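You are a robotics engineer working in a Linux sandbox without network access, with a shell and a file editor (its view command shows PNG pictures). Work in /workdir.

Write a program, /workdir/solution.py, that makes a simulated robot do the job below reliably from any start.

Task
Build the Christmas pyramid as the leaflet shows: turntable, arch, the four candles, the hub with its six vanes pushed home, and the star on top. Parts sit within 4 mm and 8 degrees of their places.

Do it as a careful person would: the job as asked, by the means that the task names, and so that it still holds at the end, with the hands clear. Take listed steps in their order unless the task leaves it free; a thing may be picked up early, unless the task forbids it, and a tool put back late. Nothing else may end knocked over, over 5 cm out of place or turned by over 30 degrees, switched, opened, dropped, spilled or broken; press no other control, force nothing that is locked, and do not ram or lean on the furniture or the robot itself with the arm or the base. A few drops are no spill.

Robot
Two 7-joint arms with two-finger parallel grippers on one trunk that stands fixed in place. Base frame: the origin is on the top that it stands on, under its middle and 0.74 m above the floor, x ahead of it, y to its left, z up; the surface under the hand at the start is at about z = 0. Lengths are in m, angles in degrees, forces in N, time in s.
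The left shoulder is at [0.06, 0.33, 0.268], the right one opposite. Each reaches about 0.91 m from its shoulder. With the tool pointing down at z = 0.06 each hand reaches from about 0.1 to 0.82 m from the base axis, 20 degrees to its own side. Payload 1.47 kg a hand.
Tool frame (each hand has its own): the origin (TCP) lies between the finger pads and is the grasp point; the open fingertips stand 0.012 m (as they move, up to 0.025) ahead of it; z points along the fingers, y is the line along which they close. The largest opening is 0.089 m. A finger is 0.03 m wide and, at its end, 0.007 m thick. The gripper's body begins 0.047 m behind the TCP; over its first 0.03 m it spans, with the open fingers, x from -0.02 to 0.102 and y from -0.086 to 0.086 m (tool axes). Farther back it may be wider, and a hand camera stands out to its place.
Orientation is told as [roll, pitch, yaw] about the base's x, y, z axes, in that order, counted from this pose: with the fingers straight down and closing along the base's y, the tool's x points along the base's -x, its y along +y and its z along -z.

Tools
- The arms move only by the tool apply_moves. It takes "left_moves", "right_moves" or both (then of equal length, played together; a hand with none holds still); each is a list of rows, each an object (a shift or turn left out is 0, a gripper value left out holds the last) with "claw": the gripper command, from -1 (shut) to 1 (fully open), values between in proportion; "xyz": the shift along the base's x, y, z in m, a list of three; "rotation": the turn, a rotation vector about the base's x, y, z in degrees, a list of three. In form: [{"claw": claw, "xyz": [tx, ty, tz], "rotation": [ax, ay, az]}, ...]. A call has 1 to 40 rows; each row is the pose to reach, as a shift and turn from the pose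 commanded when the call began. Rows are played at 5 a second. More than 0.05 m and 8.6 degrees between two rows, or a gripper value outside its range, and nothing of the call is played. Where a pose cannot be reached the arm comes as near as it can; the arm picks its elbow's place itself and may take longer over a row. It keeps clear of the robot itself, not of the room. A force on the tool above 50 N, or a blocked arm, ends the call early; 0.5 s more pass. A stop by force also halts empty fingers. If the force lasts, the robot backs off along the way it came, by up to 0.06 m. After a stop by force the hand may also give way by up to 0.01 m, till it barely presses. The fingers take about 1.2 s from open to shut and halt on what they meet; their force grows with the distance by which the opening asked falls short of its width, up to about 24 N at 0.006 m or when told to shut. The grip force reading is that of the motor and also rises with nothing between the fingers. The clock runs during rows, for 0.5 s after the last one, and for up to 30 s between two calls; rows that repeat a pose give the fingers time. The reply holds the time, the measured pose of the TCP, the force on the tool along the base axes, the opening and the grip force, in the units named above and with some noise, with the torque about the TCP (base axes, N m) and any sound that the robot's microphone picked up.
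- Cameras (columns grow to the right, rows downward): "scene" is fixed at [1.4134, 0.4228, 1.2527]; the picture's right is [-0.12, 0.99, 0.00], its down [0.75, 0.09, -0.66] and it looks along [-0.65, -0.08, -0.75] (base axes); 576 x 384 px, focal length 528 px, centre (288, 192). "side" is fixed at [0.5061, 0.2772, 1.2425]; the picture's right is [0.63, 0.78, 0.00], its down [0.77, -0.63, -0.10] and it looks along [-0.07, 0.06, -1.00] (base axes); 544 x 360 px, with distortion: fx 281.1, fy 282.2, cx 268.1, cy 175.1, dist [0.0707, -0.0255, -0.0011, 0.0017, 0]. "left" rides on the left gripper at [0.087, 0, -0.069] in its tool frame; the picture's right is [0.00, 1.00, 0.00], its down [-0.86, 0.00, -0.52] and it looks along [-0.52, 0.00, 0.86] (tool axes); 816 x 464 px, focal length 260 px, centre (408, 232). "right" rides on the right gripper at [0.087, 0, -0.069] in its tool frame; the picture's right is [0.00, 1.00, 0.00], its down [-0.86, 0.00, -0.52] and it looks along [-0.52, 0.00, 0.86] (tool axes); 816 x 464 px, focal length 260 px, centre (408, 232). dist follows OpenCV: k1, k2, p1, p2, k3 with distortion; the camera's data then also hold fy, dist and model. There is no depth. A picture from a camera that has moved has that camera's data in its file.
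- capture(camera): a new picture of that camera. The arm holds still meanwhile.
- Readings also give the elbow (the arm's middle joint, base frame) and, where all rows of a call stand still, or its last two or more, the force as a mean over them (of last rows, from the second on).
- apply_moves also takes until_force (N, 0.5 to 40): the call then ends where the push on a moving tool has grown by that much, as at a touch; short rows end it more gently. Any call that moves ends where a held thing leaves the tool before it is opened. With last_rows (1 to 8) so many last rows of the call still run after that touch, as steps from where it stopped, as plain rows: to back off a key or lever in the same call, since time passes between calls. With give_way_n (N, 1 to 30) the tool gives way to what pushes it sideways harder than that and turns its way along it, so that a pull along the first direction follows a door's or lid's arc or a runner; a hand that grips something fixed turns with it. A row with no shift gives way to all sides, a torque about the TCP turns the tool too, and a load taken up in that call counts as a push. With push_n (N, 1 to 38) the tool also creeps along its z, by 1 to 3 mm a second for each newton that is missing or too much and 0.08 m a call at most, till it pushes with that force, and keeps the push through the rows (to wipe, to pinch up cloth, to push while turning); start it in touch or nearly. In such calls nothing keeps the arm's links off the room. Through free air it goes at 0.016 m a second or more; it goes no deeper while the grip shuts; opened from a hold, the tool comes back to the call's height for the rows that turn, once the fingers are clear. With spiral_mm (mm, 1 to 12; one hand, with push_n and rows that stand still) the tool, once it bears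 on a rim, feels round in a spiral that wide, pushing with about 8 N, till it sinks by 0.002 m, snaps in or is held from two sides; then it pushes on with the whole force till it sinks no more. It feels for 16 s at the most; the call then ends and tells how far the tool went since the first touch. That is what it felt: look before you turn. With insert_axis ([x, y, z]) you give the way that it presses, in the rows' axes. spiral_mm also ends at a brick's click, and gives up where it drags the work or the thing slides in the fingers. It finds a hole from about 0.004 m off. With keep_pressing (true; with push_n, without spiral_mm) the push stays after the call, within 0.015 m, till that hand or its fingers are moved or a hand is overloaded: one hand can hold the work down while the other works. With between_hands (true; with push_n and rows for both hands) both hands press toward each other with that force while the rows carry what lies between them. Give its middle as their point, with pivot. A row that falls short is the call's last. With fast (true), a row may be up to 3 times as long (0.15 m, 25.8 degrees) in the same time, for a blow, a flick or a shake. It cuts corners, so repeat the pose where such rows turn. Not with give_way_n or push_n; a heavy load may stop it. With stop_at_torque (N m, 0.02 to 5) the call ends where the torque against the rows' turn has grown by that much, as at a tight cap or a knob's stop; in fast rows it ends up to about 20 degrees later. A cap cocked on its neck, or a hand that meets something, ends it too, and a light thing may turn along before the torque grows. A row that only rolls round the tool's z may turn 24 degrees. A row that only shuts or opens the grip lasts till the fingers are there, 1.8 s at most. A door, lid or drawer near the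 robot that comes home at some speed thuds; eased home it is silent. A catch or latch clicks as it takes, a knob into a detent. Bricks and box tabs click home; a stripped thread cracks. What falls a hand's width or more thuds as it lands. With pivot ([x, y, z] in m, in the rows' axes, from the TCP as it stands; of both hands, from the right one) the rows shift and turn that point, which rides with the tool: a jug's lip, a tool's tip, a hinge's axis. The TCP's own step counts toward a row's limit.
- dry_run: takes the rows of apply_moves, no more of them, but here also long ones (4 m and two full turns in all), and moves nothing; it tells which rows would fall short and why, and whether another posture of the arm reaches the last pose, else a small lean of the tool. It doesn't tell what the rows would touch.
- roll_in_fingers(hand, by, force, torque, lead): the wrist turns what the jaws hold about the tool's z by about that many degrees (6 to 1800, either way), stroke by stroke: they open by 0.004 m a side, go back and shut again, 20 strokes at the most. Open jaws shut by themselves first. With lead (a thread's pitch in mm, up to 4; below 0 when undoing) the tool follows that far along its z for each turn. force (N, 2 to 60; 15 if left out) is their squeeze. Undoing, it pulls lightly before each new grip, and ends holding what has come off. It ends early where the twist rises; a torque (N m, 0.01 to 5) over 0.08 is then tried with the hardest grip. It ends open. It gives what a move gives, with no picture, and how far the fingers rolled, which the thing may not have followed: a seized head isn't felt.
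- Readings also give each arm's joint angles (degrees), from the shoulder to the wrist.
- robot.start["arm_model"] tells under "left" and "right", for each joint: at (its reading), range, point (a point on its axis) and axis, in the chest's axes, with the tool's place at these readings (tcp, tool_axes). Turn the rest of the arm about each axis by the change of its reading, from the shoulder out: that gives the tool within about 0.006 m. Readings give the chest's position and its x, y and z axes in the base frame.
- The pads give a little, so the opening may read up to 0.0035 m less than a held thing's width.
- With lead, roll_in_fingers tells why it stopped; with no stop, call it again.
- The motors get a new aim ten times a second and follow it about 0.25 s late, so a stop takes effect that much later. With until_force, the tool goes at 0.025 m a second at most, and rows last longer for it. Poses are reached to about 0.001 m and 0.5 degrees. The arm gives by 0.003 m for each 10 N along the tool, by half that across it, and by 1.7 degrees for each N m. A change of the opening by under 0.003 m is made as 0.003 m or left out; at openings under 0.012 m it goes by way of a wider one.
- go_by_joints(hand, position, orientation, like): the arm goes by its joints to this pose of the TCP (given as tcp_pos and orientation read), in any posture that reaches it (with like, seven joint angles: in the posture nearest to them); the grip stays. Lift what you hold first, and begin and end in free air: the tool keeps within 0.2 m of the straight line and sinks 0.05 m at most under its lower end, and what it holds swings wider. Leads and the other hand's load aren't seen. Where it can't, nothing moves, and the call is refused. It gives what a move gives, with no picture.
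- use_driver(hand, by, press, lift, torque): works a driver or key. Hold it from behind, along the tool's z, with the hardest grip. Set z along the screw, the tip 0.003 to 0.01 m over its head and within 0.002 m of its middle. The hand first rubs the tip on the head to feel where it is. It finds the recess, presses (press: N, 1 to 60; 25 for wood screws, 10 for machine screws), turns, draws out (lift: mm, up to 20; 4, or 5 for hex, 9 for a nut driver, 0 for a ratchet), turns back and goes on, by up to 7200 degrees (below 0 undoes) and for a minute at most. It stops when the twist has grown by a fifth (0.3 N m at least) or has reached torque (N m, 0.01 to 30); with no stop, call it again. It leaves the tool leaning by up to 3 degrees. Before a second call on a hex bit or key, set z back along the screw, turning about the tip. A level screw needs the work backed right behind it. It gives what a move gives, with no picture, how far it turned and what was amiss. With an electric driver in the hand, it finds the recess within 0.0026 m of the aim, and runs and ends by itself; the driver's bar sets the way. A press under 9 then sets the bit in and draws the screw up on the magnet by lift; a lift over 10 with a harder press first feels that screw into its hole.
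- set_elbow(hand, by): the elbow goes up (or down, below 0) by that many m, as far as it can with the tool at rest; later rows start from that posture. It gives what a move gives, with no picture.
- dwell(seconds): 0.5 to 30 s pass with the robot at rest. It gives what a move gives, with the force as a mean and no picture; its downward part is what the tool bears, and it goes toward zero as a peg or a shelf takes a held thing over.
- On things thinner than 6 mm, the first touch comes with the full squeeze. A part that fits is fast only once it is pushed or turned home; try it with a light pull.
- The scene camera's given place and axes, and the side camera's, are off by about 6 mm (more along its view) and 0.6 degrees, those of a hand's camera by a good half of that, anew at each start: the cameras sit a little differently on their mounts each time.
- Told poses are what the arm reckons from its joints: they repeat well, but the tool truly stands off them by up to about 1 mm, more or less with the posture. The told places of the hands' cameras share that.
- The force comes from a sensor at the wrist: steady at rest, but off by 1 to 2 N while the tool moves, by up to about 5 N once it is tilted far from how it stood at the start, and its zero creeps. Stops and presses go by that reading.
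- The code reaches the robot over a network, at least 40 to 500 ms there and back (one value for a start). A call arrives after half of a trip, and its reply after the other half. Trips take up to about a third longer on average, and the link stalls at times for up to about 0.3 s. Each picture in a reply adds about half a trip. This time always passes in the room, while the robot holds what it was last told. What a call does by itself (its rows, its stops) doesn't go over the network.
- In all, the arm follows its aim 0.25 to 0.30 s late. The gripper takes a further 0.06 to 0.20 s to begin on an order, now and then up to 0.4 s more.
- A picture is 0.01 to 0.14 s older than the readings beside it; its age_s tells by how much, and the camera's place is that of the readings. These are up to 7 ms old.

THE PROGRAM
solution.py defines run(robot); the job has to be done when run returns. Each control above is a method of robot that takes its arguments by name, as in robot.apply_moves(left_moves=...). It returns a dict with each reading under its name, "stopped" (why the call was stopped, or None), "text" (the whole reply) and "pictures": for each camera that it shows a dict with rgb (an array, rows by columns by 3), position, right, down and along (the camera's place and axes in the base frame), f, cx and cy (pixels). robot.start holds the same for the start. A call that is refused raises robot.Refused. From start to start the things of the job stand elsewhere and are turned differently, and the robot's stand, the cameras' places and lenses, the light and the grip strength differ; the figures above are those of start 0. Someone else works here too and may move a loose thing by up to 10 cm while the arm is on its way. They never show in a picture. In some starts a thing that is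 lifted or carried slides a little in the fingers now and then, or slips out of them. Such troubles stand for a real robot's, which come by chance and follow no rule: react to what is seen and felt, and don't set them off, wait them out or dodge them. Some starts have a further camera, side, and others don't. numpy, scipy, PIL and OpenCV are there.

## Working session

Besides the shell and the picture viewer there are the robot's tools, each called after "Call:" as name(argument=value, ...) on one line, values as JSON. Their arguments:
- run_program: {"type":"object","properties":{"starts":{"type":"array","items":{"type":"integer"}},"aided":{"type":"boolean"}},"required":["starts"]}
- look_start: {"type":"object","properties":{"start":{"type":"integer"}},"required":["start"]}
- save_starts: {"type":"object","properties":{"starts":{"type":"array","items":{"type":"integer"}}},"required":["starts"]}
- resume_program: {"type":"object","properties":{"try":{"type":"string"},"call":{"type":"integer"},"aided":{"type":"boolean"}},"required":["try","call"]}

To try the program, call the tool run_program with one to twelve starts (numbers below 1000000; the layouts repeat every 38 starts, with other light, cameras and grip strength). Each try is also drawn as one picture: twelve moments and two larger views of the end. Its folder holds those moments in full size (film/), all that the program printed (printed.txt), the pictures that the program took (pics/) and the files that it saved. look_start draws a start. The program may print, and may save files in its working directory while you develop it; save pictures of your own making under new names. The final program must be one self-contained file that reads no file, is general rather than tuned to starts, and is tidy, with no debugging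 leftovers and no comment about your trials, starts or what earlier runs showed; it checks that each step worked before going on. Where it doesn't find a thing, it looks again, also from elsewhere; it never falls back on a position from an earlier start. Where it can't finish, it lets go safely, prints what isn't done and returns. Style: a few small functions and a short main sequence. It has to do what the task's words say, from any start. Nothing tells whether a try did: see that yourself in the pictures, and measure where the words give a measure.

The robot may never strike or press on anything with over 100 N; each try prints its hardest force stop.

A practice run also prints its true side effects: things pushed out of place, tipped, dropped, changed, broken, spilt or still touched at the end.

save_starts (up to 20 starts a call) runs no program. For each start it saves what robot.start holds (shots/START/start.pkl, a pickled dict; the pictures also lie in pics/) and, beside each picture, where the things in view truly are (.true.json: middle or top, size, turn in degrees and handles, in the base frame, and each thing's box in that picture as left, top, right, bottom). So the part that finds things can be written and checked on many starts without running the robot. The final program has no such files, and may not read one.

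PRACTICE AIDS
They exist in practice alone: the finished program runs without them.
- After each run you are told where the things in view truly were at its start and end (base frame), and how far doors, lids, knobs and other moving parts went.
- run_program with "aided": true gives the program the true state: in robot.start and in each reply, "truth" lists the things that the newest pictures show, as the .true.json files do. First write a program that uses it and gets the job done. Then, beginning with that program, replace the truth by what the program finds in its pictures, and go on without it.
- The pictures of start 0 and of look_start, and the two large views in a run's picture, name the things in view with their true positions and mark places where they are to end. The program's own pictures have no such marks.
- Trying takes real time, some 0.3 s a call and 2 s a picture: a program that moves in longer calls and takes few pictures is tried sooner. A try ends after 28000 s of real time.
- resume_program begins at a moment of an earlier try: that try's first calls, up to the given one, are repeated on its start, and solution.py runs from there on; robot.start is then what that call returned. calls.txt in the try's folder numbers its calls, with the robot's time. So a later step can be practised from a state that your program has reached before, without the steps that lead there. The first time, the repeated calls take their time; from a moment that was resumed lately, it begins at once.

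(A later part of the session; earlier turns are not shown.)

```bash
cd /workdir; cat src/3_sight.py
```

```text
# ---------------------------------------------------------------- sight

DOWN = turn(y=180)
CAMERA = shift(86.8, 0, -69.8) @ turn(y=-31.13) @ turn(z=90)


def looking(target, distance, heading, dip):
    """The tool pose whose camera sees the target from that distance, heading and dip."""
    camera = shift(*target) @ turn(z=heading) @ turn(y=90 + dip) @ turn(z=90) @ shift(z=-distance)
    return camera @ inv(CAMERA)


class View:
    """One picture of a hand camera, and the parts of the robot that stood in its way."""

    def __init__(self, picture, mount, robot_parts=()):
        told = pose_of_axes(np.multiply(picture["position"], 1000), [picture[k] for k in ("right", "down", "along")])
        self.picture, self.tool = picture, told @ inv(CAMERA)
        self.camera = Frame(self.tool @ mount)
        self.robot_parts = [Frame(part.pose, shape=part.shape) for part in robot_parts]
        self.f, self.centre = picture["f"], np.array([picture["cx"], picture["cy"]]) - 0.5
        self.rgb = np.asarray(picture["rgb"], np.float32) / 255
        self.size = np.array(self.rgb.shape[1::-1])
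        self.lab = cv2.cvtColor(self.rgb, cv2.COLOR_RGB2Lab)
        slope = cv2.Sobel(self.lab, -1, 1, 0) / 8 + 1j * cv2.Sobel(self.lab, -1, 0, 1) / 8
        grain = (slope ** 2).sum(2)
        grain /= np.abs(grain) + 6
        self.grain = np.dstack([grain.real, grain.imag]).astype(np.float32)
        self.soft_grain = cv2.GaussianBlur(self.grain, (0, 0), 1.2)

    def project(self, points):
        local = apply(inv(self.camera.pose), points)
        return self.f * local[..., :2] / np.maximum(local[..., 2:], 1) + self.centre


def sample(image, pixels):
    pixels = np.asarray(pixels, np.float32).clip(-9, 9999)
    return cv2.remap(image, pixels[..., 0], pixels[..., 1], cv2.INTER_LINEAR)


def outline(view, thing, scene):
    """Points on the thing's visible edges, in its own frame, and the edges' normals in the picture."""
    shape, T, eye = thing.shape, thing.pose, view.camera.pose[None, :3, 3]
    front1, front2 = (((apply(inv(T), eye) - shape.start) * n).sum(1) > 0 for n in (shape.face1, shape.face2))
    shown = (front1 != front2) | (front1 & shape.sharp)
    start, end = shape.start[shown], shape.end[shown]
    length = norm(view.project(apply(T, start)) - view.project(apply(T, end)), axis=1).clip(1e-6, 600)
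    marks = np.arange(1.25, length.sum(), 2.5)
    k = np.searchsorted(length.cumsum(), marks)
    points = end[k] + (start - end)[k] * ((length.cumsum()[k] - marks) / length[k])[:, None]
    pixels = view.project(apply(T, points))
    along = unit(view.project(apply(T, points + unit(end - start)[k])) - pixels)
    seen = ((pixels > 4) & (pixels < view.size - 5)).all(1)
    for other in dict.fromkeys([thing, *scene, *view.robot_parts]):
        back = inv(other.pose)
        seen[seen] = ~other.shape.hides(apply(back, eye)[0], apply(back @ T, points[seen]))
    return points[seen], along[seen, ::-1] * (1, -1)


def outlines(views, things, scene):
    found = [(view, thing, *outline(view, thing, scene)) for view in views for thing in things]
    return [item for item in found if len(item[2]) > 3]


def agreement(grain, pixels, normals):
    """How clearly the picture has an edge of the expected direction at each pixel, from -1 to 1."""
    doubled = np.c_[normals[:, 0] ** 2 - normals[:, 1] ** 2, 2 * normals[:, 0] * normals[:, 1]]
    return (sample(grain, pixels) * doubled).sum(-1)


def support(views, things, scene):
    """How well the pictures bear out the things' poses; zero if too little of them is in view."""
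    scores = [agreement(view.grain, view.project(apply(thing.pose, points))[None], normals)[0]
              for view, thing, points, normals in outlines(views, things, scene)]
    return sum(s.sum() for s in scores) / max(25, sum(map(len, scores)))


def scan(views, things, scene, frame, spans, step=1.5):
    """Moves the frame to the best of a grid of poses: spans gives x, y, z and the turns about them."""
    edges = outlines(views, things, scene)
    if not edges:
        return 0
    T = frame.pose
    lever = max(norm(apply(inv(T) @ thing.pose, points), axis=1).mean() for _, thing, points, _ in edges)
    steps = [step] * 3 + [np.degrees(step / lever)] * 3
    grid = np.array(list(itertools.product(*(np.linspace(-s, s, 2 * int(np.ceil(s / d)) + 1)
                                             for s, d in zip(spans, steps)))))
    moves = np.tile(np.eye(4), (len(grid), 1, 1))
    moves[:, :3, :3], moves[:, :3, 3] = Rotation.from_rotvec(grid[:, 3:], degrees=True).as_matrix(), grid[:, :3]
    score = 0
    for view, thing, points, normals in edges:
        every = 1 + len(points) // 120
        moved = T @ (inv(moves) if frame is view.camera else moves) @ inv(T) @ thing.pose
        pixels = view.project(apply(moved, points[::every]))
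        score = score + every * agreement(view.soft_grain, pixels, normals[::every]).sum(1)
    frame.local = frame.local @ moves[np.argmax(score)]
    return score.max() / max(25, sum(len(edge[2]) for edge in edges))


def nearest_edges(view, pixels, normals, reach):
    """The distance along each normal to the picture's nearest clear edge, and a weight for it."""
    steps = np.arange(-reach - 1.5, reach + 1.51, 0.5)
    lines = pixels[:, None] + steps[:, None] * normals[:, None]
    profile = sum(sample(view.lab, lines + k * normals[:, None, ::-1] * (1, -1)) for k in (-1, 0, 1)) / 3
    slope = norm(profile[:, 4:] + profile[:, 3:-1] - profile[:, 1:-3] - profile[:, :-4], axis=2) / 3
    before, peak, after, steps = slope[:, :-2], slope[:, 1:-1], slope[:, 2:], steps[3:-3]
    merit = ((peak >= before) & (peak > after)) * np.sqrt(peak) * np.exp(-(steps / reach) ** 2)
    best = np.arange(len(pixels)), merit.argmax(1)
    offset = steps[best[1]] + (before - after)[best] / 4 / np.minimum((before - 2 * peak + after)[best], -1e-6)
    return offset, (merit[best] > 0) * np.clip((peak[best] - 1) / 4, 0, 1)


def edge_equations(view, thing, points, normals, frames, reach):
    """How the frames' shifts and turns move each outline point across its edge, and how far off it is."""
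    world, camera = apply(thing.pose, points), view.camera.pose
    local = apply(inv(camera), world)
    slope = np.c_[normals, -(normals * local[:, :2]).sum(1) / local[:, 2]] * view.f / local[:, 2:] @ camera[:3, :3].T
    columns = []
    for frame in frames:
        T, sign = frame.pose, thing.rides_on(frame) - view.camera.rides_on(frame)
        columns += [sign * slope @ T[:3, :3], sign * np.radians(np.cross(world - T[:3, 3], slope)) @ T[:3, :3]]
    return np.hstack(columns), *nearest_edges(view, view.project(world), normals, reach)


def fit(views, things, scene, freedom, reaches=(4, 3, 2, 1.5, 1.5)):
    """Fits the things' outlines to the pictures. freedom: {frame: spread of its six coordinates}."""
    spread, total = np.concatenate(list(freedom.values())), 0
    for i, reach in enumerate(reaches):
        if i % 2 == 0:
            edges = outlines(views, things, scene)
        if not edges:
            return
        J, offset, weight = map(np.concatenate, zip(*(edge_equations(*edge, freedom, reach) for edge in edges)))
        J, step = J * spread, np.zeros(len(spread))
        for _ in range(5):
            w = weight / (1 + ((J @ step - offset) / (0.3 * reach)) ** 2)
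            step = np.linalg.solve(J.T * w @ J + np.eye(len(spread)), J.T @ (w * offset) - total)
        total = total + step
        for frame, move in zip(freedom, (step * spread).reshape(-1, 6)):
            frame.local = frame.local @ pose(move[:3], move[3:])


def tint(rgb, colour):
    """How surely each pixel has the colour, from 0 to 1."""
    r, g, b = np.log(cv2.GaussianBlur(rgb, (0, 0), 0.7) + 0.05).transpose(2, 0, 1)
    red = r - g - np.maximum(g - b, 0) - 0.2
    lead = {"red": red, "wood": np.min([r - b - 0.25, r - g + 0.06, -red], 0),
            "white": np.min([0.25 - np.abs(r - b), r - g + 0.1, g + 1.4], 0),
            "green": np.minimum(g - r - 0.08, g - b), "fir": np.minimum(g - r - 0.2, g - (r + b) / 2 - 0.35)}[colour]
    return np.clip(lead / 0.08 + 0.5, 0, 1)


def colour_share(views, scene, colour, places):
    """The share of the views that show the colour at each place, leaving out what the scene may hide."""
    total = 0
    for view in views:
        tops, tinted = np.full(view.rgb.shape[:2], -9, np.float32), tint(view.rgb, colour)
        solids = [apply(thing.pose, solid.reshape(-1, 3)) for thing in scene + view.robot_parts for solid in thing.shape.solids]
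        for corners in sorted(solids, key=lambda corners: corners[:, 2].max()):
            hull = cv2.convexHull(view.project(corners).clip(-9999, 9999).astype(np.int32))
            cv2.fillConvexPoly(tops, hull, corners[:, 2].max())
        tops = cv2.dilate(tops, np.ones((3, 3)))
        total = total + np.array([sample(np.dstack([tinted, 0 * tinted + 1]) * (tops < layer[0, 0, 2] - 1)[..., None],
                                         view.project(layer)) for layer in places])
    return total[..., 0] / (total[..., 1] + 0.7)


def layers(xs, ys, heights):
    return np.stack(np.meshgrid(heights, xs, ys, indexing="ij"), -1)[..., [1, 2, 0]]


def table_outline(views):
    """The corners of the green table top."""
    places = layers(np.arange(-100, 1000, 8), np.arange(-600, 1100, 8), [0])
    green = colour_share(views, [], "green", places)[0] > 0.5
    return cv2.convexHull(places[0, binary_opening(green, iterations=2), :2].astype(np.float32))[:, 0]


def guesses(views, scene, table, shape, rest):
    """Likely poses on the table for a shape that rests so: where its colour fills it and ends beside it."""
    period, colours = LOOKS[shape]
    step, heights = np.clip(shape.radius / 30, 2, 6), np.add(list(colours), rest[2, 3])
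    places = layers(*(np.arange(c.min() - shape.radius, c.max() + shape.radius, step) for c in table.T), heights)
    corners, area = ((table - places[0, 0, 0, :2]) / step).astype(np.int32)[:, ::-1], np.zeros(places.shape[1:3])
    cv2.polylines(cv2.fillConvexPoly(area, corners, 1), [corners], True, 1, int(shape.radius ** 2 / 250 / step) + 1)
    across = step * np.arange(-(shape.radius // step) - 5, shape.radius // step + 6)
    probes = layers(across, across, heights)
    share = np.float32([colour_share(views, scene, colour, [layer])[0] for colour, layer in zip(colours.values(), places)])
    stride = int(np.ceil(np.radians(period / 12) * shape.radius / step / 3))
    yaws, scores = np.arange(0, period, period / 12 / stride), []
    for yaw in yaws:
        gap = shape.distance(apply(inv(turn(z=yaw) @ rest), probes.reshape(-1, 3))).reshape(probes.shape[:3]) / step
        inside, beside = (m / m.sum((1, 2), keepdims=True).clip(1) for m in (gap < 0.3, (gap > 1.5) & (gap < 4.5)))
        scores.append(np.mean([cv2.filter2D(layer, -1, kernel, borderType=cv2.BORDER_CONSTANT)
                               for layer, kernel in zip(share, inside - beside)], 0))
    scores = np.array(scores)
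    best = scores.max(0) * area
    peaks = np.argwhere((best == maximum_filter(best, 9)) & (best > max(0.1, 0.7 * best.max())))
    return [shift(*places[0, i, j, :2]) @ turn(z=yaws[k]) @ rest
            for i, j in sorted(peaks, key=lambda peak: -best[tuple(peak)])[:4]
            for k in range(scores[:, i, j].argmax() % stride, len(yaws), stride) if scores[k, i, j] > 0.85 * best[i, j]]
```

```bash
cd /workdir; cat src/4_motion.py
```

```text
# ---------------------------------------------------------------- arms

OPEN = 89
HOME = np.array([0, -30, 0, 118, 0, 92, 0])


class Linkage:
    """The kinematics of one arm, for many postures at a time."""

    def __init__(self, start, name):
        model = start["arm_model"][name]
        chest = pose_of_axes(np.multiply(start["chest position"], 1000), start["chest axes"])
        self.zero, (self.low, self.high) = np.array(model["at"]), np.transpose(model["range"])
        self.points = apply(chest, np.multiply(model["point"], 1000))
        self.axes = unit(np.array(model["axis"]) @ chest[:3, :3].T)
        self.tool = chest @ pose_of_axes(np.multiply(model["tcp"], 1000), model["tool_axes"])
        self.screws = np.zeros((7, 4, 4))
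        self.screws[:, :3, :3] = np.cross(np.eye(3), self.axes[:, None])
        self.screws[:, :3, 3] = np.cross(self.points, self.axes)

    def forward(self, postures):
        """Each posture's tool pose, joint places and joint axes."""
        angle = np.radians(np.atleast_2d(postures) - self.zero)[..., None, None]
        T = np.eye(4) + np.sin(angle) * self.screws + (1 - np.cos(angle)) * (self.screws @ self.screws)
        for i in range(1, 7):
            T[:, i] = T[:, i - 1] @ T[:, i]
        axes = (T[..., :3, :3] @ self.axes[..., None])[..., 0]
        return T[:, 6] @ self.tool, apply(T, self.points[:, None])[:, :, 0], axes

    def inverse(self, goal, postures):
        """Postures near the given ones for the tool pose, and which of them reach it."""
        postures = np.array(postures, float, ndmin=2)
        for _ in range(30):
            tool, joints, axes = self.forward(postures)
            error = np.c_[(goal - tool)[:, :3, 3] / 300, np.radians(turn_of(goal @ inv(tool)))]
            reached = norm(error, axis=1) < 1e-3
            if reached.all():
                break
            J = np.dstack([np.cross(axes, tool[:, None, :3, 3] - joints) / 300, axes])
            step = np.degrees(J @ np.linalg.solve(J.mT @ J + 1e-3 * np.eye(6), error[..., None]))[..., 0]
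            step /= np.maximum(1, np.abs(step).max(1, keepdims=True) / 30)
            postures = np.clip(postures + step, self.low + 6, self.high - 6)
        return postures, reached

    def seeds(self, goal):
        """Postures from which the inverse finds the different ways to reach the goal."""
        x, y, _ = goal[:3, 3] - self.points[0]
        bearing = np.degrees(np.arctan2(y, x)) * self.axes[0, 2]
        return np.array([(bearing - swing, 0, swing, 100, roll, 80, wrist)
                         for swing in (-60, 0, 60) for roll in (-80, 0, 80) for wrist in (-120, 0, 120)])

    def strain(self, postures):
        """A cost for twisted postures, a straight arm and joints near their limits."""
        room = np.minimum(postures - self.low, self.high - postures)
        return 0.5 * np.abs(postures[:, 2]) + 0.2 * np.abs(postures[:, 4]) + 3 * np.maximum(25 - room, 0).sum(1)


def tip_ahead(width):
    """How far the fingertips stand ahead of the TCP at this opening."""
    return np.sqrt(55 ** 2 - (width / 2 - 8.9) ** 2) - 30.1


def fingers_shape(width):
    tip = tip_ahead(width)
    pad = mirrored([(15.3, tip - 37), (15.3, tip - 1.4), (13.9, tip)])
    shape = Shape([*(plate(pad, 6.8, (width / 2 + 3.9) * i) for i in SIDES),
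                   *(box(18, 5.6, tip - 37, tip - 10, 0, (width / 2 + 10.1) * i) for i in SIDES)])
    shape.sharp[:] = False
    return shape


def gripper_shape(width):
    """The knuckles and the housing, a little oversized."""
    tip = tip_ahead(width)
    knuckles = [[oblong(36, 20, tip - 24, 0, (width / 2 + 10) * i), oblong(36, 50, -60, 0, (width / 4 + 35) * i)]
                for i in SIDES]
    return Shape([*knuckles, [oblong(58, 102, -47), oblong(76, 102, -70), oblong(76, 102, -200)]])


def gripper_balls(width):
    """Balls (x, y, z, radius) that cover the gripper and its camera."""
    tip, half = tip_ahead(width), width / 2
    side = [*((x, half + 3.5, tip - z, 7) for x in (-8, 8) for z in (7, 19, 31)), (0, half + 9, tip - 19, 9),
            (0, half + 9, tip - 38, 15), (0, half / 2 + 30, -38, 19), (0, half / 2 + 36, -60, 24),
            (0, 22, -75, 31), (0, 16, -100, 38), (0, 10, -130, 40)]
    middle = [(-38, 0, -100, 22), (-38, 0, -125, 22), (86, 0, -70, 24), (74, 0, -105, 14), (56, 0, -132, 16)]
    return np.array(middle + [(x, y * i, z, r) for x, y, z, r in side for i in SIDES])


def crowding(gaps):
    """A cost for the gaps between a posture's balls and their surroundings."""
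    return (np.maximum(25 - gaps, 0) ** 2 / 50 + 100 * np.maximum(3 - gaps, 0)).sum(-1)


class Hand:
    """One arm with its gripper and camera."""

    def __init__(self, cell, name, parking):
        self.cell, self.name, self.linkage = cell, name, Linkage(cell.robot.start, name)
        self.parked = np.r_[parking, HOME[1:]]
        self.mount, self.held = CAMERA, None
        self.tool = Frame()
        self.grip, self.fingers, self.housing = (Frame(parent=self.tool) for _ in range(3))
        self.read(cell.robot.start)

    def read(self, reply):
        reading = lambda key: np.array(reply[f"{self.name}_{key}"])
        orientation = Rotation.from_euler("xyz", reading("orientation"), degrees=True).as_rotvec(degrees=True)
        self.tool.local = pose(reading("tcp_pos") * 1000, orientation) @ DOWN
        self.posture, self.width = reading("joint angles"), np.clip(reading("width") * 1000, 0, OPEN)
        self.fingers.shape, self.housing.shape = fingers_shape(self.width), gripper_shape(self.width)
        return reply

    @property
    def other(self):
        return next(hand for hand in self.cell.hands if hand is not self)

    def look(self):
        picture = self.cell.robot.capture(camera=self.name)["pictures"][self.name]
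        view = View(picture, self.mount, [self.fingers, self.housing, self.other.fingers, self.other.housing])
        self.tool.local = view.tool
        return view

    def calibrate(self, views):
        """Finds how the camera sits on its mount from the open fingers, which stay dark in all its views."""
        view = View({**views[0].picture, "rgb": np.max([view.picture["rgb"] for view in views], 0)}, CAMERA)
        fingers = [Frame(view.tool, shape=self.fingers.shape)]
        scan([view], fingers, [], view.camera, (12, 12, 24, 0, 0, 0), 1.2)
        fit([view], fingers, [], {view.camera: (5, 5, 5, 0.15, 0.15, 0.15)}, (2, 1.5, 1.5))
        self.mount = inv(view.tool) @ view.camera.pose
        for view in views:
            view.camera.local = view.tool @ self.mount

    def balls(self, postures, width=None):
        """Centres and radii of balls that cover the arm, the gripper and what it holds."""
        tool, joints, _ = self.linkage.forward(postures)
        carried = gripper_balls(self.width if width is None else width)
        if self.held and width is None:
            points = np.linspace(self.held.shape.start, self.held.shape.end, 9).reshape(-1, 3)
            points = apply(inv(self.tool.pose) @ self.held.pose, points)
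            points = points[np.unique(points // 12, axis=0, return_index=True)[1]]
            carried = np.vstack([carried, np.c_[points, np.full(len(points), 4)]])
        wrist = apply(tool, [(0, 0, -240)])[:, 0]
        links = [np.linspace(a, b, n, axis=1) for a, b, n in (
            (joints[:, 2], joints[:, 3], 2), (joints[:, 3], joints[:, 4], 7), (wrist, joints[:, 6], 3))]
        radii = np.r_[[62] * 2, [58] * 7, [46] * 3, carried[:, 3]]
        return np.hstack([*links, apply(tool, carried[:, :3])]), radii

    def gaps(self, postures, width=None, beside=None):
        """The distance from each ball of each posture to the nearest thing, the table or the other arm."""
        centres, radii = self.balls(postures, width)
        points = centres.reshape(-1, 3)
        gaps = points[:, 2].copy()
        for thing in self.cell.things:
            if not thing.rides_on(self.tool):
                local = apply(inv(thing.pose), points)
                near = norm(local - thing.shape.centre, axis=1) < thing.shape.radius + 90
                gaps[near] = np.minimum(gaps[near], thing.shape.distance(local[near]))
        others, sizes = self.other.balls(self.other.posture if beside is None else beside)
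        gaps = np.minimum(gaps, (cdist(points, others[0]) - sizes).min(1))
        return gaps.reshape(len(centres), -1) - radii

    def plan(self, poses, **options):
        """The cost and the posture in which to begin a straight run through the poses."""
        postures, reached = self.linkage.inverse(poses[0], [self.posture, *self.linkage.seeds(poses[0])])
        if not reached.any():
            return np.inf, None
        first = postures = postures[reached]
        cost = 0.1 * np.abs(first - self.posture).max(1) + 60 * (poses[0][2, 0] < -0.5)
        for goal in poses:
            postures, reached = self.linkage.inverse(goal, postures)
            gaps = self.gaps(postures, **options)
            cost += np.where(reached & (gaps.min(1) > 0), crowding(gaps) + self.linkage.strain(postures), np.inf) / len(poses)
        return cost.min(), first[cost.argmin()]

    def leg_cost(self, start, end):
        """A cost for the straight way in joint space; it is barred if it comes too near anything."""
        postures = np.linspace(start, end, 3 + int(np.abs(end - start).max() / 3))
        gaps, tool = self.gaps(postures), self.linkage.forward(postures)[0][:, :3, 3]
        sag = min(tool[0, 2], tool[-1, 2]) - tool[:, 2].min()
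        swing = norm(tool - np.linspace(tool[0], tool[-1], len(tool)), axis=1).max()
        barred = gaps.min() < min(2, gaps[0].min() - 1, gaps[-1].min() - 1) or sag > 40 or swing > 170
        return np.inf if barred else 3 * crowding(gaps - 5).sum()

    def route(self, goal, barred):
        """Postures that lead from the present one to the goal, over the top of the things."""
        stops = [self.posture, goal]
        for posture in stops[:2]:
            tool = self.linkage.forward(posture)[0][0]
            for raised in (shift(z=70) @ tool, shift(z=150) @ tool, shift(z=260) @ tool, tool @ shift(z=-70)):
                stops += [p for p, reached in zip(*self.linkage.inverse(raised, posture)) if reached]
        for share in (0, 0.5, 1):
            between = (1 - share) * self.posture + share * goal
            folded = np.r_[between[0] + between[2], HOME[1:6], between[6]]
            stops += [folded, (between + folded) / 2]
        cost, checked = cdist(stops, stops, "chebyshev") + 40, set()
        while True:
            total, previous = dijkstra(cost, indices=0, return_predecessors=True)
            if np.isinf(total[1]):
                raise Trouble(f"the {self.name} arm finds no way")
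            path = [1]
            while path[0] != 0:
                path.insert(0, previous[path[0]])
            legs = set(zip(path, path[1:])) - checked
            if not legs:
                return [stops[i] for i in path[1:]]
            for i, j in legs:
                refused = any(np.abs(np.r_[stops[i], stops[j]] - leg).max() < 8 for leg in barred)
                cost[i, j] += np.inf if refused else self.leg_cost(stops[i], stops[j])
            checked |= legs

    def travel(self, goal):
        """Goes by the joints to the posture, keeping clear of everything."""
        barred = []
        while np.abs(goal - self.posture).max() > 0.5:
            try:
                for posture in self.route(goal, barred):
                    tool = self.linkage.forward(posture)[0][0]
                    self.command("go_by_joints", hand=self.name, position=list(tool[:3, 3] / 1000), like=list(posture),
                                 orientation=list(Rotation.from_matrix((tool @ DOWN)[:3, :3]).as_euler("xyz", degrees=True)))
                return
            except self.cell.robot.Refused:
                barred.append(np.r_[self.posture, posture])

    def go(self, *poses, **options):
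        """Travels to the first pose, in a posture that suits the others too."""
        cost, posture = self.plan(poses, **options)
        if np.isinf(cost):
            raise Trouble(f"the {self.name} hand can't get there")
        self.travel(posture)

    def park(self):
        """Folds the arm away over its own side of the table."""
        if np.abs(self.posture - self.parked)[:6].max() > 8:
            self.travel(np.r_[self.parked[:6], np.clip(self.posture[6], -120, 120)])

    def command(self, tool, **arguments):
        reply = getattr(self.cell.robot, tool)(**arguments)
        for hand in self.cell.hands:
            hand.read(reply)
        return reply["stopped"]

    def move(self, goal, step=25, **options):
        """Moves the tool in a straight line, by so many mm a row. Tells why it stopped short, if it did."""
        way, turning = (goal - self.tool.pose)[:3, 3], turn_of(goal @ inv(self.tool.pose))
        count = int(min(38, max(norm(way) / step, norm(turning) / 7))) + 1
        rows = [{"xyz": list(way * i / count / 1000), "rotation": list(turning * i / count)}
                for i in [*range(1, count + 1), count]]
        return self.command("apply_moves", **{f"{self.name}_moves": rows}, **options)

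    def jaws(self, width):
        self.command("apply_moves", **{f"{self.name}_moves": [{"claw": 2 * width / OPEN - 1}]})

    def placing(self, goal):
        """The tool pose that brings the held part to the goal."""
        return goal @ inv(self.held.pose) @ self.tool.pose
```

```bash
cd /workdir; cat src/5_cell.py src/6_job.py
```

```text
# ---------------------------------------------------------------- knowing where the things are

SURVEY = {"left": [(450, 400, -10), (480, 340, -100), (330, 250, -170), (470, 330, -260)],
          "right": [(400, 40, 100), (300, -80, 140), (320, -30, -160)]}
SEEN = 0.3
SLIDE, PLAY, SLIP = (2, 2, 0.7, 0.2, 0.2, 2), (0.4, 0.4, 0.4, 1.5, 1.5, 2), (1.5, 0.15, 1.5, 0.3, 2.5, 0.5)
OWN_CAMERA, OTHER_CAMERA = (0.1, 0.1, 0.1, 0.05, 0.05, 0.05), (2, 2, 2, 0.3, 0.3, 0.3)


class Cell:
    """The robot and the things around it."""

    def __init__(self, robot):
        self.robot, self.things = robot, [Frame(shape=TRUNK)]
        self.hands = self.left, self.right = Hand(self, "left", -35), Hand(self, "right", -10)

    def survey(self, holders):
        """Looks over the table from above, calibrates the cameras and finds the holders' places."""
        self.things.append(Frame(shape=Shape([box(2000, 2000, 0, 270, 500)])))
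        views = []
        for hand in self.hands:
            own = [hand.look(), *(self.look_down(hand, *spot) for spot in SURVEY[hand.name])]
            hand.calibrate(own)
            views += own
        self.things.pop()
        self.table = table_outline(views)
        for thing, *contents in holders:
            self.things += [thing, *contents]
            self.search(thing, views)

    def look_down(self, hand, x, y, yaw):
        hand.other.park()
        hand.go(shift(x, y, 320) @ turn(z=yaw) @ DOWN)
        return hand.look()

    def find(self, thing, views):
        """Places the thing, with all that it carries, where the views show it best. Tells if they do."""
        group = [other for other in self.things if other.rides_on(thing)]
        scene = [other for other in self.things if other not in group]
        shape, before = thing.shape, thing.local
        step, scores = np.clip(shape.radius / 30, 2, 6), [(0, before)]
        for height in (0, 12) if shape in KINDS else (0,):
            for thing.local in guesses(views, scene, self.table, shape, shift(z=height)):
                spans = (2 * step, 2 * step, 0, 0, 0, LOOKS[shape][0] / 24)
                scores.append((scan(views, group, self.things, thing, spans, 0.75 * step), thing.local))
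        thing.local = max(scores, key=lambda score: score[0])[1]
        scan(views, group, self.things, thing, (shape.radius / 2, 0, 0, 0, 0, 0))
        fit(views, group, self.things, {thing: (3, 3, 0.3, 0.01, 0.01, 3)})
        found = support(views, group, self.things) > SEEN
        print('find', NAMES[shape], thing.pose[:3, 3], round(yaw_of(thing.pose), 1), round(support(views, group, self.things), 2))  # DEV
        thing.local = thing.local if found else before
        return found

    def search(self, thing, views=()):
        """Finds the thing in the views, or in more of them from elsewhere."""
        views = list(views)
        spots = [(hand, x, y, yaw) for hand in self.hands if not hand.held for x, y, yaw in SURVEY[hand.name]]
        spots.sort(key=lambda spot: norm(thing.pose[:2, 3] - spot[1:3]))
        spots += [(hand, x, y, yaw + 180) for hand, x, y, yaw in spots]
        while not (views and self.find(thing, views)):
            if not spots:
                raise Trouble(f"the {NAMES[thing.shape]} is not to be seen")
            try:
                views.append(self.look_down(*spots.pop(0)))
            except Trouble:
                continue

    def track(self, views, things, freedom, searches):
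        """Fits the things to the views; each of the searches, {frame: spans}, is kept if it fits better."""
        fit(views, things, self.things, freedom)
        for frame, spans in searches.items():
            moved = [thing for thing in things if thing.rides_on(frame)]
            before, kept = support(views, moved, self.things), {each: each.local for each in freedom}
            scan(views, moved, self.things, frame, spans)
            fit(views, things, self.things, freedom)
            if support(views, moved, self.things) < before + 0.03:
                for each, each.local in kept.items():
                    pass

    def check(self, views, thing, also=(), freedom=None, searches=None):
        """Fits a thing and those that carry it to the views. Tells if they are all still there."""
        *carried, root = chain = [frame for frame in thing.chain if frame.shape]
        loose = root.parent or root
        freedom = {loose: SLIDE if loose is root else OTHER_CAMERA[:3] + PLAY[3:], **dict.fromkeys(carried, PLAY),
                   views[0].camera: OWN_CAMERA, **{view.camera: OTHER_CAMERA for view in views[1:]}, **(freedom or {})}
        self.track(views, [*chain, *also], freedom, {loose: (6, 6, 0, 0, 0, 4), **(searches or {})})
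        report(self, views, [*chain, *also])  # DEV
        return all(support(views, [each], self.things) > SEEN for each in (thing, root))


# ---------------------------------------------------------------- handling the parts

NUDGES = [(0, 0), (0, 0), (0.9, 0), (-0.9, 0), (0, 0.9), (0, -0.9), (1.8, 0), (-1.8, 0), (0, 1.8), (0, -1.8)]


def grasps(kind, pitch):
    """Tool poses in the part's frame."""
    return [shift(z=kind.height) @ turn(z=yaw) @ turn(y=pitch) @ DOWN @ shift(z=-10) for yaw in range(0, 360, kind.grasp_turn)]


def pick_run(part, grasp):
    tool = level(part.pose) @ grasp
    return tool @ shift(z=-60), tool, shift(z=40) @ tool


def place_run(part, seat, grasp):
    return seat @ shift(z=KINDS[part.shape].depth + 25) @ grasp, seat @ grasp, seat @ grasp @ shift(z=-45)


def choose(cell, part, seat, hands):
    """The hand and the grasp that serve best to take the part and to seat it."""
    kind, options, known = KINDS[part.shape], [(np.inf,)], {}

    def cost(hand, run):
        key = hand, (np.round(run[1], 2) + 0).tobytes()
        if key not in known:
            known[key] = hand.plan(run, width=kind.opening, beside=None if hand.other.held else hand.other.parked)[0]
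        return known[key]

    for pitch in (0, 20, -20, 40, -40):
        for hand, grasp in itertools.product(hands, grasps(kind, pitch)):
            total = abs(pitch) + cost(hand, pick_run(part, grasp))
            if total < min(options)[0]:
                total += min(cost(hand, place_run(part, seat.pose @ turn(z=spin), grasp)) for spin in range(0, 360, kind.seat_turn))
                options.append((total, len(options), hand, grasp))
        if min(options)[0] < 150:
            break
    if np.isinf(min(options)[0]):
        raise Trouble(f"no grasp suits the {NAMES[part.shape]}")
    print('choose', NAMES[part.shape], min(options)[2].name, round(min(options)[0]), 'pitch', pitch, len(known))  # DEV
    return min(options)[2:]


def take(hand, part, grasp):
    """Shuts the fingers on the part, which from then on rides with the tool."""
    hand.jaws(0)
    if abs(hand.width - KINDS[part.shape].width) > 2.5:
        raise Trouble(f"the fingers missed the {NAMES[part.shape]}")
    hand.held, hand.grip.local = part, shift(z=10)
    part.parent, part.local = hand.grip, inv(grasp @ hand.grip.local)


def let_go(hand, onto=None):
    part, hand.held = hand.held, None
    part.attach(onto)
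    hand.jaws(KINDS[part.shape].opening)


def pick(cell, hand, part, grasp):
    """Approaches the part by sight, grips it and lifts it."""
    kind = KINDS[part.shape]
    if not hand.other.held:
        hand.other.park()
    hand.jaws(kind.opening)
    hand.go(*pick_run(part, grasp))
    for back in (25, 0):
        view = hand.look()
        lean = {part: (0, 0, 0, 6, 4, 0)} if part.parent else {}
        if not cell.check([view], part, searches=lean):
            raise Trouble(f"the {NAMES[part.shape]} is not where it was")
        hand.move(level(part.pose) @ grasp @ shift(z=-25)) if back else None
        if not back and hand.move(level(part.pose) @ grasp, step=2.5, until_force=5):
            raise Trouble(f"the hand met something on its way to the {NAMES[part.shape]}")
    take(hand, part, grasp)
    hand.move(shift(z=40) @ hand.tool.pose, step=5)


def aim(cell, hand, seat):
    """Sees how the held part lies in the fingers and where its seat is."""
    part = hand.held
    if hand.width < KINDS[part.shape].width - 2:
        raise Trouble(f"the {NAMES[part.shape]} slipped out of the fingers")
    views = [hand.look(), *([hand.other.look()] if hand.other.held else [])]
    if not cell.check(views, seat.parent, [part], {hand.grip: SLIP}, {hand.grip: (8, 0, 10, 0, 12, 0)}):
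        raise Trouble(f"the {NAMES[seat.parent.shape]} is not where it was")


def insert(cell, hand, seat):
    """Brings the held part over its seat and feels it in."""
    part, kind = hand.held, KINDS[hand.held.shape]
    height = lambda: (inv(seat.pose) @ part.pose)[2, 3]
    runs = {spin: place_run(part, seat.pose @ turn(z=spin), inv(part.pose) @ hand.tool.pose) for spin in range(0, 360, kind.seat_turn)}
    spin = min(runs, key=lambda spin: hand.plan(runs[spin], width=kind.opening)[0])
    seat.local = seat.local @ turn(z=spin)
    hand.go(*runs[spin], width=kind.opening)
    hover = kind.depth + 5
    for nudge in NUDGES:
        for _ in range(3):
            aim(cell, hand, seat)
            off = norm((inv(seat.pose) @ part.pose)[:3, 3] - (0, 0, hover))
            print('   off', (inv(seat.pose) @ part.pose)[:3, 3], turn_of(inv(seat.pose) @ part.pose), 'slip', hand.grip.local[:3, 3], turn_of(hand.grip.local))  # DEV
            hand.move(hand.placing(seat.pose @ shift(*nudge, hover)), step=8)
            if off < 3:
                break
        hand.move(hand.placing(seat.pose @ shift(*nudge, -kind.push / 2)), step=1, until_force=kind.push)
        print('   height', height())  # DEV
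        if height() < 2:
            return
        hover = min(height(), kind.depth) + 5
        hand.move(hand.placing(seat.pose @ shift(*nudge, hover)), step=3)
    raise Trouble(f"the {NAMES[part.shape]} does not go in")


def release(cell, hand, seat):
    """Lets go of the part, backs away and looks whether it sits in its seat."""
    part = hand.held
    let_go(hand, seat.parent)
    part.local = seat.local
    hand.move(hand.tool.pose @ shift(z=-45), step=8)
    views = [hand.look(), *([hand.other.look()] if hand.other.held else [])]
    seen = cell.check(views, part, freedom={part: (0.4, 0.4, 3, 1.5, 1.5, 2)}, searches={part: (0, 0, 20, 0, 0, 0)})
    error = inv(seat.pose) @ part.pose
    print('   seated', error[:3, 3], turn_of(error))  # DEV
    if not seen or norm(error[:3, 3]) > 2.5 or tilt_of(error) > 6:
        raise Trouble(f"the {NAMES[part.shape]} does not sit in its place")


def install(cell, part, seat, hands):
    print('=====', NAMES[part.shape])  # DEV
    hand, grasp = choose(cell, part, seat, hands)
    pick(cell, hand, part, grasp)
    insert(cell, hand, seat)
    release(cell, hand, seat)


# ---------------------------------------------------------------- the vanes

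def hub_hold(hub, bearing):
    """The tool pose that holds the hub by its top edge, with the camera beside the slot at that bearing."""
    return shift(*hub.pose[:3, 3]) @ turn(z=bearing + 150) @ shift(z=43) @ DOWN


def offer_slot(cell, hub, slot, bearing):
    """The right hand turns the hub till the slot faces the bearing, and keeps hold of it."""
    hand, shaft = cell.right, cell.turntable
    facing = lambda: np.degrees(np.arctan2(*(hub.pose @ slot)[1::-1, 2]))
    if hand.held:
        let_go(hand, shaft)
        hand.move(shift(z=22) @ hand.tool.pose, step=8)
        hand.move(shift(z=22) @ hub_hold(hub, facing()))
    else:
        hand.jaws(KINDS[HUB].opening)
        hand.go(shift(z=30) @ hub_hold(hub, facing()), hub_hold(hub, facing()), hub_hold(hub, bearing))
    if not cell.check([hand.look()], hub, freedom={hub: (2, 2, 1, 1.5, 1.5, 3)}, searches={hub: (4, 4, 0, 0, 0, 30)}):
        raise Trouble("the hub is not where it was")
    hand.move(shift(z=12) @ hub_hold(hub, facing()))
    hand.move(hub_hold(hub, facing()), step=1.5, until_force=4)
    take(hand, hub, inv(level(hub.pose)) @ hand.tool.pose)
    hand.move(hub_hold(hub, bearing))


def choose_bearing(cell, hub):
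    """The side from which the left hand gets at the hub best while the right one holds it."""
    def cost(bearing):
        holding, posture = cell.right.plan([hub_hold(hub, bearing + a) for a in (0, -30, -60)], width=76, beside=cell.left.parked)
        seat = shift(*hub.pose[:3, 3]) @ turn(z=bearing) @ SLOTS[0] @ shift(z=-15)
        runs = [place_run(Frame(shape=VANE), seat, grasp) for grasp in grasps(KINDS[VANE], 0)]
        return holding + min(cell.left.plan(run, width=25, beside=posture)[0] for run in runs)
    print({b: round(min(cost(b), 9999)) for b in range(-15, 91, 15)})  # DEV
    return min(range(-15, 91, 5), key=cost)


def fit_vanes(cell, hub, vanes):
    bearing = choose_bearing(cell, hub)
    first = round((bearing - 30 - yaw_of(hub.pose)) / 60)
    cell.left.park()
    for i, vane in enumerate(vanes):
        slot = SLOTS[(first - i) % 6]
        offer_slot(cell, hub, slot, bearing)
        install(cell, vane, Frame(slot @ shift(z=-15), hub), [cell.left])
    let_go(cell.right, cell.turntable)
    cell.right.move(shift(z=30) @ cell.right.tool.pose, step=8)


# ---------------------------------------------------------------- the job

def run(robot):
    cell = Cell(robot)
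    base, leaflet, rack, block, board, turntable, hub, star = (
        Frame(shift(z=-999), shape=shape) for shape in (BASE, LEAFLET, RACK, BLOCK, BOARD, TURNTABLE, HUB, STAR))
    arch = Frame(shift(0, 45, 12), board, ARCH)
    candles = [Frame(shift(x, 0, 12), block, CANDLE) for x in COLLARS]
    vanes = [Frame(shift(x, y, 12), rack, VANE) for x, y in HOUSINGS]
    cell.turntable = turntable
    cell.survey([[base], [leaflet], [rack, *vanes], [block, *candles], [board, arch], [turntable], [hub], [star]])
    install(cell, turntable, Frame(shift(z=22), base), cell.hands)
    install(cell, arch, Frame(shift(z=20), base), cell.hands)
    for candle, cup in zip(candles, CUPS):
        install(cell, candle, Frame(shift(*cup, 20), base), cell.hands)
    install(cell, hub, Frame(shift(z=176), turntable), cell.hands)
    fit_vanes(cell, hub, vanes)
    install(cell, star, Frame(shift(z=26), hub), cell.hands)
    for hand in cell.hands:
        hand.park()
```

```bash
cd /workdir; cat dev/mk.sh dev/tail.py dev/fake.py dev/fits.py dev/off.py dev/rec.py dev/truth.py; ls runs | tail -30
```

```text
#!/bin/bash
# mk.sh [run calls]: development build, optionally fast-forwarding through the first calls of a recorded try
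cd /workdir
cat src/[1-6]*.py dev/tail.py > solution.py
cat src/[1-6]*.py > tmp/lib.py
if [ -n "$1" ]; then sed -i "s#^REPLAY = .*#REPLAY = ('/workdir/runs/$1/calls.pkl', $2)#" solution.py; fi
python -m py_compile solution.py


# ======== development tail: records every call; can replay the first calls of an earlier try
import pickle, time, sys, contextlib, traceback, os
class Recorder:
    def __init__(s, robot, replay=None, upto=0):
        s.robot, s.Refused, s.log, s.t0 = robot, getattr(robot, 'Refused', Exception), [], time.time()
        s.file = open('calls.pkl', 'wb') if robot is not None else None
        s.old = []
        if replay:
            with open(replay, 'rb') as f:
                try:
                    while True: s.old.append(pickle.load(f))
                except EOFError: pass
        s.start = s.old.pop(0) if replay else robot.start
        s.upto, s.n, s.truth = upto, 0, s.start.get('truth', [])
        s.save(s.start)
    def save(s, x):
        if s.file: pickle.dump(x, s.file); s.file.flush()
    def __getattr__(s, name):
        def call(**kw):
            t = time.time()
            if s.n < s.upto:
                was, okw, rep = s.old.pop(0)
                if was != name: raise SystemExit(f'replay differs at {s.n}: {was} / {name}')
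            elif s.robot is None: raise SystemExit('end of replay')
            else:
                try: rep = getattr(s.robot, name)(**kw)
                except s.Refused as e: rep = str(e)
            s.save((name, kw, rep))
            if isinstance(rep, str):
                print('   REFUSED', name, rep); raise s.Refused(rep)
            s.n += 1; s.truth = rep.get('truth', s.truth)
            h = kw.get('hand') or kw.get('camera') or ('left' if 'left_moves' in kw else 'right')
            head = f'   [{s.n} {time.time() - s.t0:.0f}s/{time.time() - t:.1f}] {name[:7]} {h}'
            if name == 'capture': print(head)
            else:
                extra = [l for l in rep['text'].split('\n') if not l.startswith(('left_', 'right_', 'time_s', 'chest', 'left joints', 'right joints'))]
                print(head, f"t={rep['time_s']}", (np.array(rep[h + '_tcp_pos']) * 1000).round(1), rep[h + '_orientation'], 'F', rep[h + '_force'], 'w', round(rep[h + '_width'] * 1000, 1),
                      np.round(rep[h + '_joint angles']).astype(int) if name[0] == 'g' else '', ' | '.join(extra)[:160])
            return rep
        return call
def report(cell, views, things):
    out = []
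    for t in things:
        near = [np.array(x['centre']) * 1000 for x in cell.robot.truth if x['name'].endswith(NAMES[t.shape])]
        c = apply(t.pose, [t.shape.centre])[0]
        e = min((c - n for n in near), key=norm).round(1) if near else ''
        out.append(f"{NAMES[t.shape]} {support(views, [t], cell.things):.2f} {t.pose[:3, 3].round(1)} y{yaw_of(t.pose):.1f} t{tilt_of(t.pose):.1f} e{e}")
    print('   see', ' | '.join(out))
    if os.environ.get('DRAW', '1') == '1':
        ims = []
        for v in views:
            im = cv2.resize(np.asarray(v.picture['rgb']), None, fx=2, fy=2, interpolation=cv2.INTER_CUBIC)
            for _, t, p, n in outlines([v], things, cell.things):
                for q in (v.project(apply(t.pose, p)) + .5) * 2 - .5:
                    cv2.circle(im, (int(q[0] * 16), int(q[1] * 16)), 8, (0, 255, 255), -1, cv2.LINE_AA, 4)
            ims.append(im)
        cv2.imwrite(f'fit_{cell.robot.n:03d}.jpg', np.vstack(ims)[..., ::-1], [cv2.IMWRITE_JPEG_QUALITY, 85])
np.set_printoptions(precision=2, suppress=True, linewidth=200)
REPLAY = (None, 0)
plain_run = run
def run(robot):
    with open('log.txt', 'w', buffering=1) as f, contextlib.redirect_stdout(f):
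        try: plain_run(Recorder(robot, *REPLAY))
        except BaseException: traceback.print_exc(file=f); raise
# kinematic stand-in: true places, no pictures; checks that the planner finds its way in every layout
import sys,time,pickle,io,contextlib,traceback; sys.path.insert(0,'/workdir/dev'); sys.path.insert(0,'/workdir/tmp')
import lib; from lib import *; from truth import truth
np.set_printoptions(precision=1, suppress=True, linewidth=200)
class Fake:
    class Refused(Exception): pass
    def __init__(s,k):
        s.start=pickle.load(open(f'/workdir/shots/{k}/start.pkl','rb')); s.k=k; s.t=0; s.n=0; s.worst=[]
        s.L={h:Linkage(s.start,h) for h in('left','right')}; s.q={h:np.array(s.start[h+'_joint angles']) for h in s.L}; s.w={h:88.7 for h in s.L}
        s.start={**s.start,**s.reply()}
    def reply(s):
        r={'stopped':None}
        for h in s.L:
            T=s.L[h].forward(s.q[h])[0][0]
            r[h+'_tcp_pos']=T[:3,3]/1000; r[h+'_orientation']=Rotation.from_matrix((T@DOWN)[:3,:3]).as_euler('xyz',degrees=True); r[h+'_joint angles']=s.q[h]; r[h+'_width']=s.w[h]/1000; r[h+'_force']=[0,0,0]
        return r
    def go_by_joints(s,hand,position,orientation,like):
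        s.t+=np.abs(s.q[hand]-like).max()/45+1; s.n+=1; s.q[hand]=np.array(like)
        if VERB: print('     go',hand,np.round(like),np.array(position)*1000)
        return s.reply()
    def apply_moves(s,**kw):
        for h in s.L:
            rows=kw.get(h+'_moves',[]); T0=s.L[h].forward(s.q[h])[0][0]
            for r in rows:
                if 'claw' in r:
                    s.w[h]=(r['claw']+1)/2*89
                    if s.w[h]<1:
                        t=min((t for t in s.cell.things if t.shape in KINDS),key=lambda t:norm(apply(t.pose,[(0,0,KINDS[t.shape].height)])-T0[:3,3])); s.w[h]=KINDS[t.shape].width
                if 'xyz' in r:
                    G=pose(T0[:3,3]+np.array(r['xyz'])*1000,r['rotation']); G[:3,:3]=G[:3,:3]@T0[:3,:3]
                    q,ok=s.L[h].inverse(G,s.q[h]); s.q[h]=q[0]
                    if not ok[0]: s.worst.append('short '+h)
            s.t+=len(rows)*.2+.25
        s.n+=1
        return s.reply()
def survey(self,holders):
    T=truth(self.robot.k); self.robot.cell=self
    T.setdefault('pyramid base',[{'centre':[.364,.201] if self.robot.k==23 else [.4,.237],'yaw':45,'foot_top_z':[0]}]); T.setdefault('leaflet',[{'centre':[.54,.681],'yaw':53,'foot_top_z':[0]}])
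    f=lambda t:shift(*(np.array(t['centre'][:2])*1000),t['foot_top_z'][0]*1000)@turn(z=t['yaw'])
    for thing,*contents in holders:
        self.things+=[thing,*contents]; n=NAMES[thing.shape]
        if thing.shape is RACK:
            P=np.array([t['centre'] for t in T['pyramid vane']])*1000; yaw=T['pyramid vane'][0]['yaw']+90; thing.local=shift(*P.mean(0)[:2])@turn(z=yaw)
        elif thing.shape is BLOCK:
            P=np.array([t['centre'] for t in T['pyramid candle']])*1000; thing.local=shift(*P.mean(0)[:2])@turn(z=T['pyramid candle'][0]['yaw'])
        elif thing.shape is BOARD:
            thing.local=f(T['pyramid arch'][0])@shift(0,-45,-12)
        else: thing.local=f(T[[k for k in T if k.endswith(n)][0]][0])
    if hasattr(self,'surveyed'): self.surveyed()
Cell.survey=survey; Cell.check=lambda *a,**k:True; Hand.look=lambda s:None
VERB='-v' in sys.argv
for k in map(int,[a for a in sys.argv[1:] if a!='-v']):
    r=Fake(k); t=time.time(); out=io.StringIO(); err=''
    try:
        with contextlib.redirect_stdout(sys.stdout if VERB else out): lib.run(r)
    except Trouble as e: err='TROUBLE '+str(e)
    except Exception: err=traceback.format_exc()
    L=out.getvalue().split('\n')
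    print(k,f'{time.time()-t:.0f}s sim {r.t:.0f} n {r.n}',' '.join(l.split()[1][:2]+l.split()[2][0].upper()+l.split()[3]+('' if l.split()[5]=='0' else '/'+l.split()[5]) for l in L if l.startswith('choose')),[l for l in L if l.startswith(('{','Not','Trouble'))],set(r.worst) or '',err,flush=True)
# fits.py run scale x0,y0,x1,y1 cols n...: crops (in camera pixels) of the saved overlays
import sys,cv2,numpy as np
run,sc,b,cols=sys.argv[1],float(sys.argv[2]),[2*int(x) for x in sys.argv[3].split(',')],int(sys.argv[4]); ims=[]
for n in sys.argv[5:]:
    full=cv2.imread(f'/workdir/runs/{run}/fit_{int(n):03d}.jpg')
    for k in range(0,len(full),928):
        im=cv2.resize(full[k:k+928][b[1]:b[3],b[0]:b[2]],None,fx=sc/2,fy=sc/2,interpolation=cv2.INTER_AREA if sc<2 else cv2.INTER_CUBIC); cv2.putText(im,n,(4,14),0,.5,(0,255,255),1); ims.append(im)
while len(ims)%cols: ims.append(ims[0]*0)
cv2.imwrite('/workdir/tmp/a.png',np.vstack([np.hstack(ims[i:i+cols]) for i in range(0,len(ims),cols)]))
import sys,time; sys.path.insert(0,'/workdir/dev'); sys.path.insert(0,'/workdir/tmp')
from rec import *; from lib import *
np.set_printoptions(precision=2, suppress=True, linewidth=200)
RUNS=['017_start24']+[f'018_start{s}' for s in (38,40,50,57,58,61,69,75)]
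def draw(view,things,scene,scale=2,crop=None,colour=(255,0,255)):
    im=cv2.resize((view.rgb*255).astype(np.uint8),None,fx=scale,fy=scale,interpolation=cv2.INTER_CUBIC)
    for v,t,p,n in outlines([view],things,scene):
        for q in (view.project(apply(t.pose,p))+.5)*scale-.5:
            cv2.circle(im,(int(q[0]*16),int(q[1]*16)),8,colour,-1,cv2.LINE_AA,4)
    if crop is not None:
        x0,y0,x1,y1=[int(c*scale) for c in crop]; pad=600
        im=np.pad(im,((pad,pad),(pad,pad),(0,0)))[y0+pad:y1+pad,x0+pad:x1+pad]
    return im
def sheet(ims,cols,out='/workdir/tmp/a.png'):
    H=max(i.shape[0] for i in ims); W=max(i.shape[1] for i in ims)
    ims=[np.pad(i,((0,H-i.shape[0]),(0,W-i.shape[1]),(0,0))) for i in ims]
    while len(ims)%cols: ims.append(ims[0]*0)
    cv2.imwrite(out,np.vstack([np.hstack(ims[i:i+cols]) for i in range(0,len(ims),cols)])[...,::-1])
def true_frames(run):
    out={}
    S={'pyramid base':BASE,'pyramid turntable':TURNTABLE,'pyramid arch':ARCH,'pyramid hub':HUB,'pyramid star':STAR,'pyramid candle':CANDLE,'candle block':BLOCK,'vane rack':RACK,'parts board':BOARD,'leaflet':LEAFLET,'pyramid vane':VANE}
    for k,v in truths(run).items():
        for i,t in enumerate(v):
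            if k in S:
                c=np.array(t['centre'])*1000
                out[k+str(i)]=Frame(shift(c[0],c[1],t['foot_top_z'][0]*1000)@turn(z=t['yaw']),shape=S[k])
    return out
def calib(ps):
    v=View({**ps[0],'rgb':np.max([p['rgb'] for p in ps],0)},CAMERA); f=Frame(v.tool,shape=fingers_shape(88.7))
    scan([v],[f],[],v.camera,(12,12,24,0,0,0),1.2)
    fit([v],[f],[],{v.camera:(5,5,5,.15,.15,.15)},(2,1.5,1.5))
    return inv(v.tool)@v.camera.pose
def views_of(run):
    P=pics(run); M={hand:calib([p for h,p in P if h==hand]) for hand in('left','right')}
    tl=lambda p:View(p,CAMERA).tool
    return [View(p,M[h],[Frame(tl(p),shape=fingers_shape(88.7)),Frame(tl(p),shape=gripper_shape(88.7))]) for h,p in P],[h for h,p in P]
import pickle, numpy as np
def load(run):
    out=[]
    with open(f'/workdir/runs/{run}/calls.pkl','rb') as f:
        try:
            while True: out.append(pickle.load(f))
        except EOFError: pass
    return out[0], out[1:]
def pics(run):
    start,calls=load(run)
    return [(h,start['pictures'][h]) for h in('left','right')]+[(kw['camera'],rep['pictures'][kw['camera']]) for n,kw,rep in calls if n=='capture']
def truths(run):
    start,calls=load(run); T={}
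    for rep in [start]+[c[2] for c in calls if not isinstance(c[2],str)]:
        for t in rep.get('truth',[]): T.setdefault(t['name'],{})[str(t['centre'])]=t
    return {k:list(v.values()) for k,v in T.items()}
import json,glob
def truth(s):
    T={}
    for f in glob.glob(f'/workdir/shots/{s}/pics/*.true.json'):
        d=json.load(open(f))
        for t in d['things']:
            T.setdefault(t['name'],{})[str(t.get('centre'))]=t
    return {k:list(v.values()) for k,v in T.items()}
003_start2
004_start0
005_start0
006_start2
007_start0
008_start0
009_start0
010_start2
011_start2
012_start2
013_start2
014_start2
015_start2
016_start2
017_start24
018_start38
018_start40
018_start50
018_start57
018_start58
018_start61
018_start69
018_start75
019_start2
019_start38
019_start50
019_start57
```

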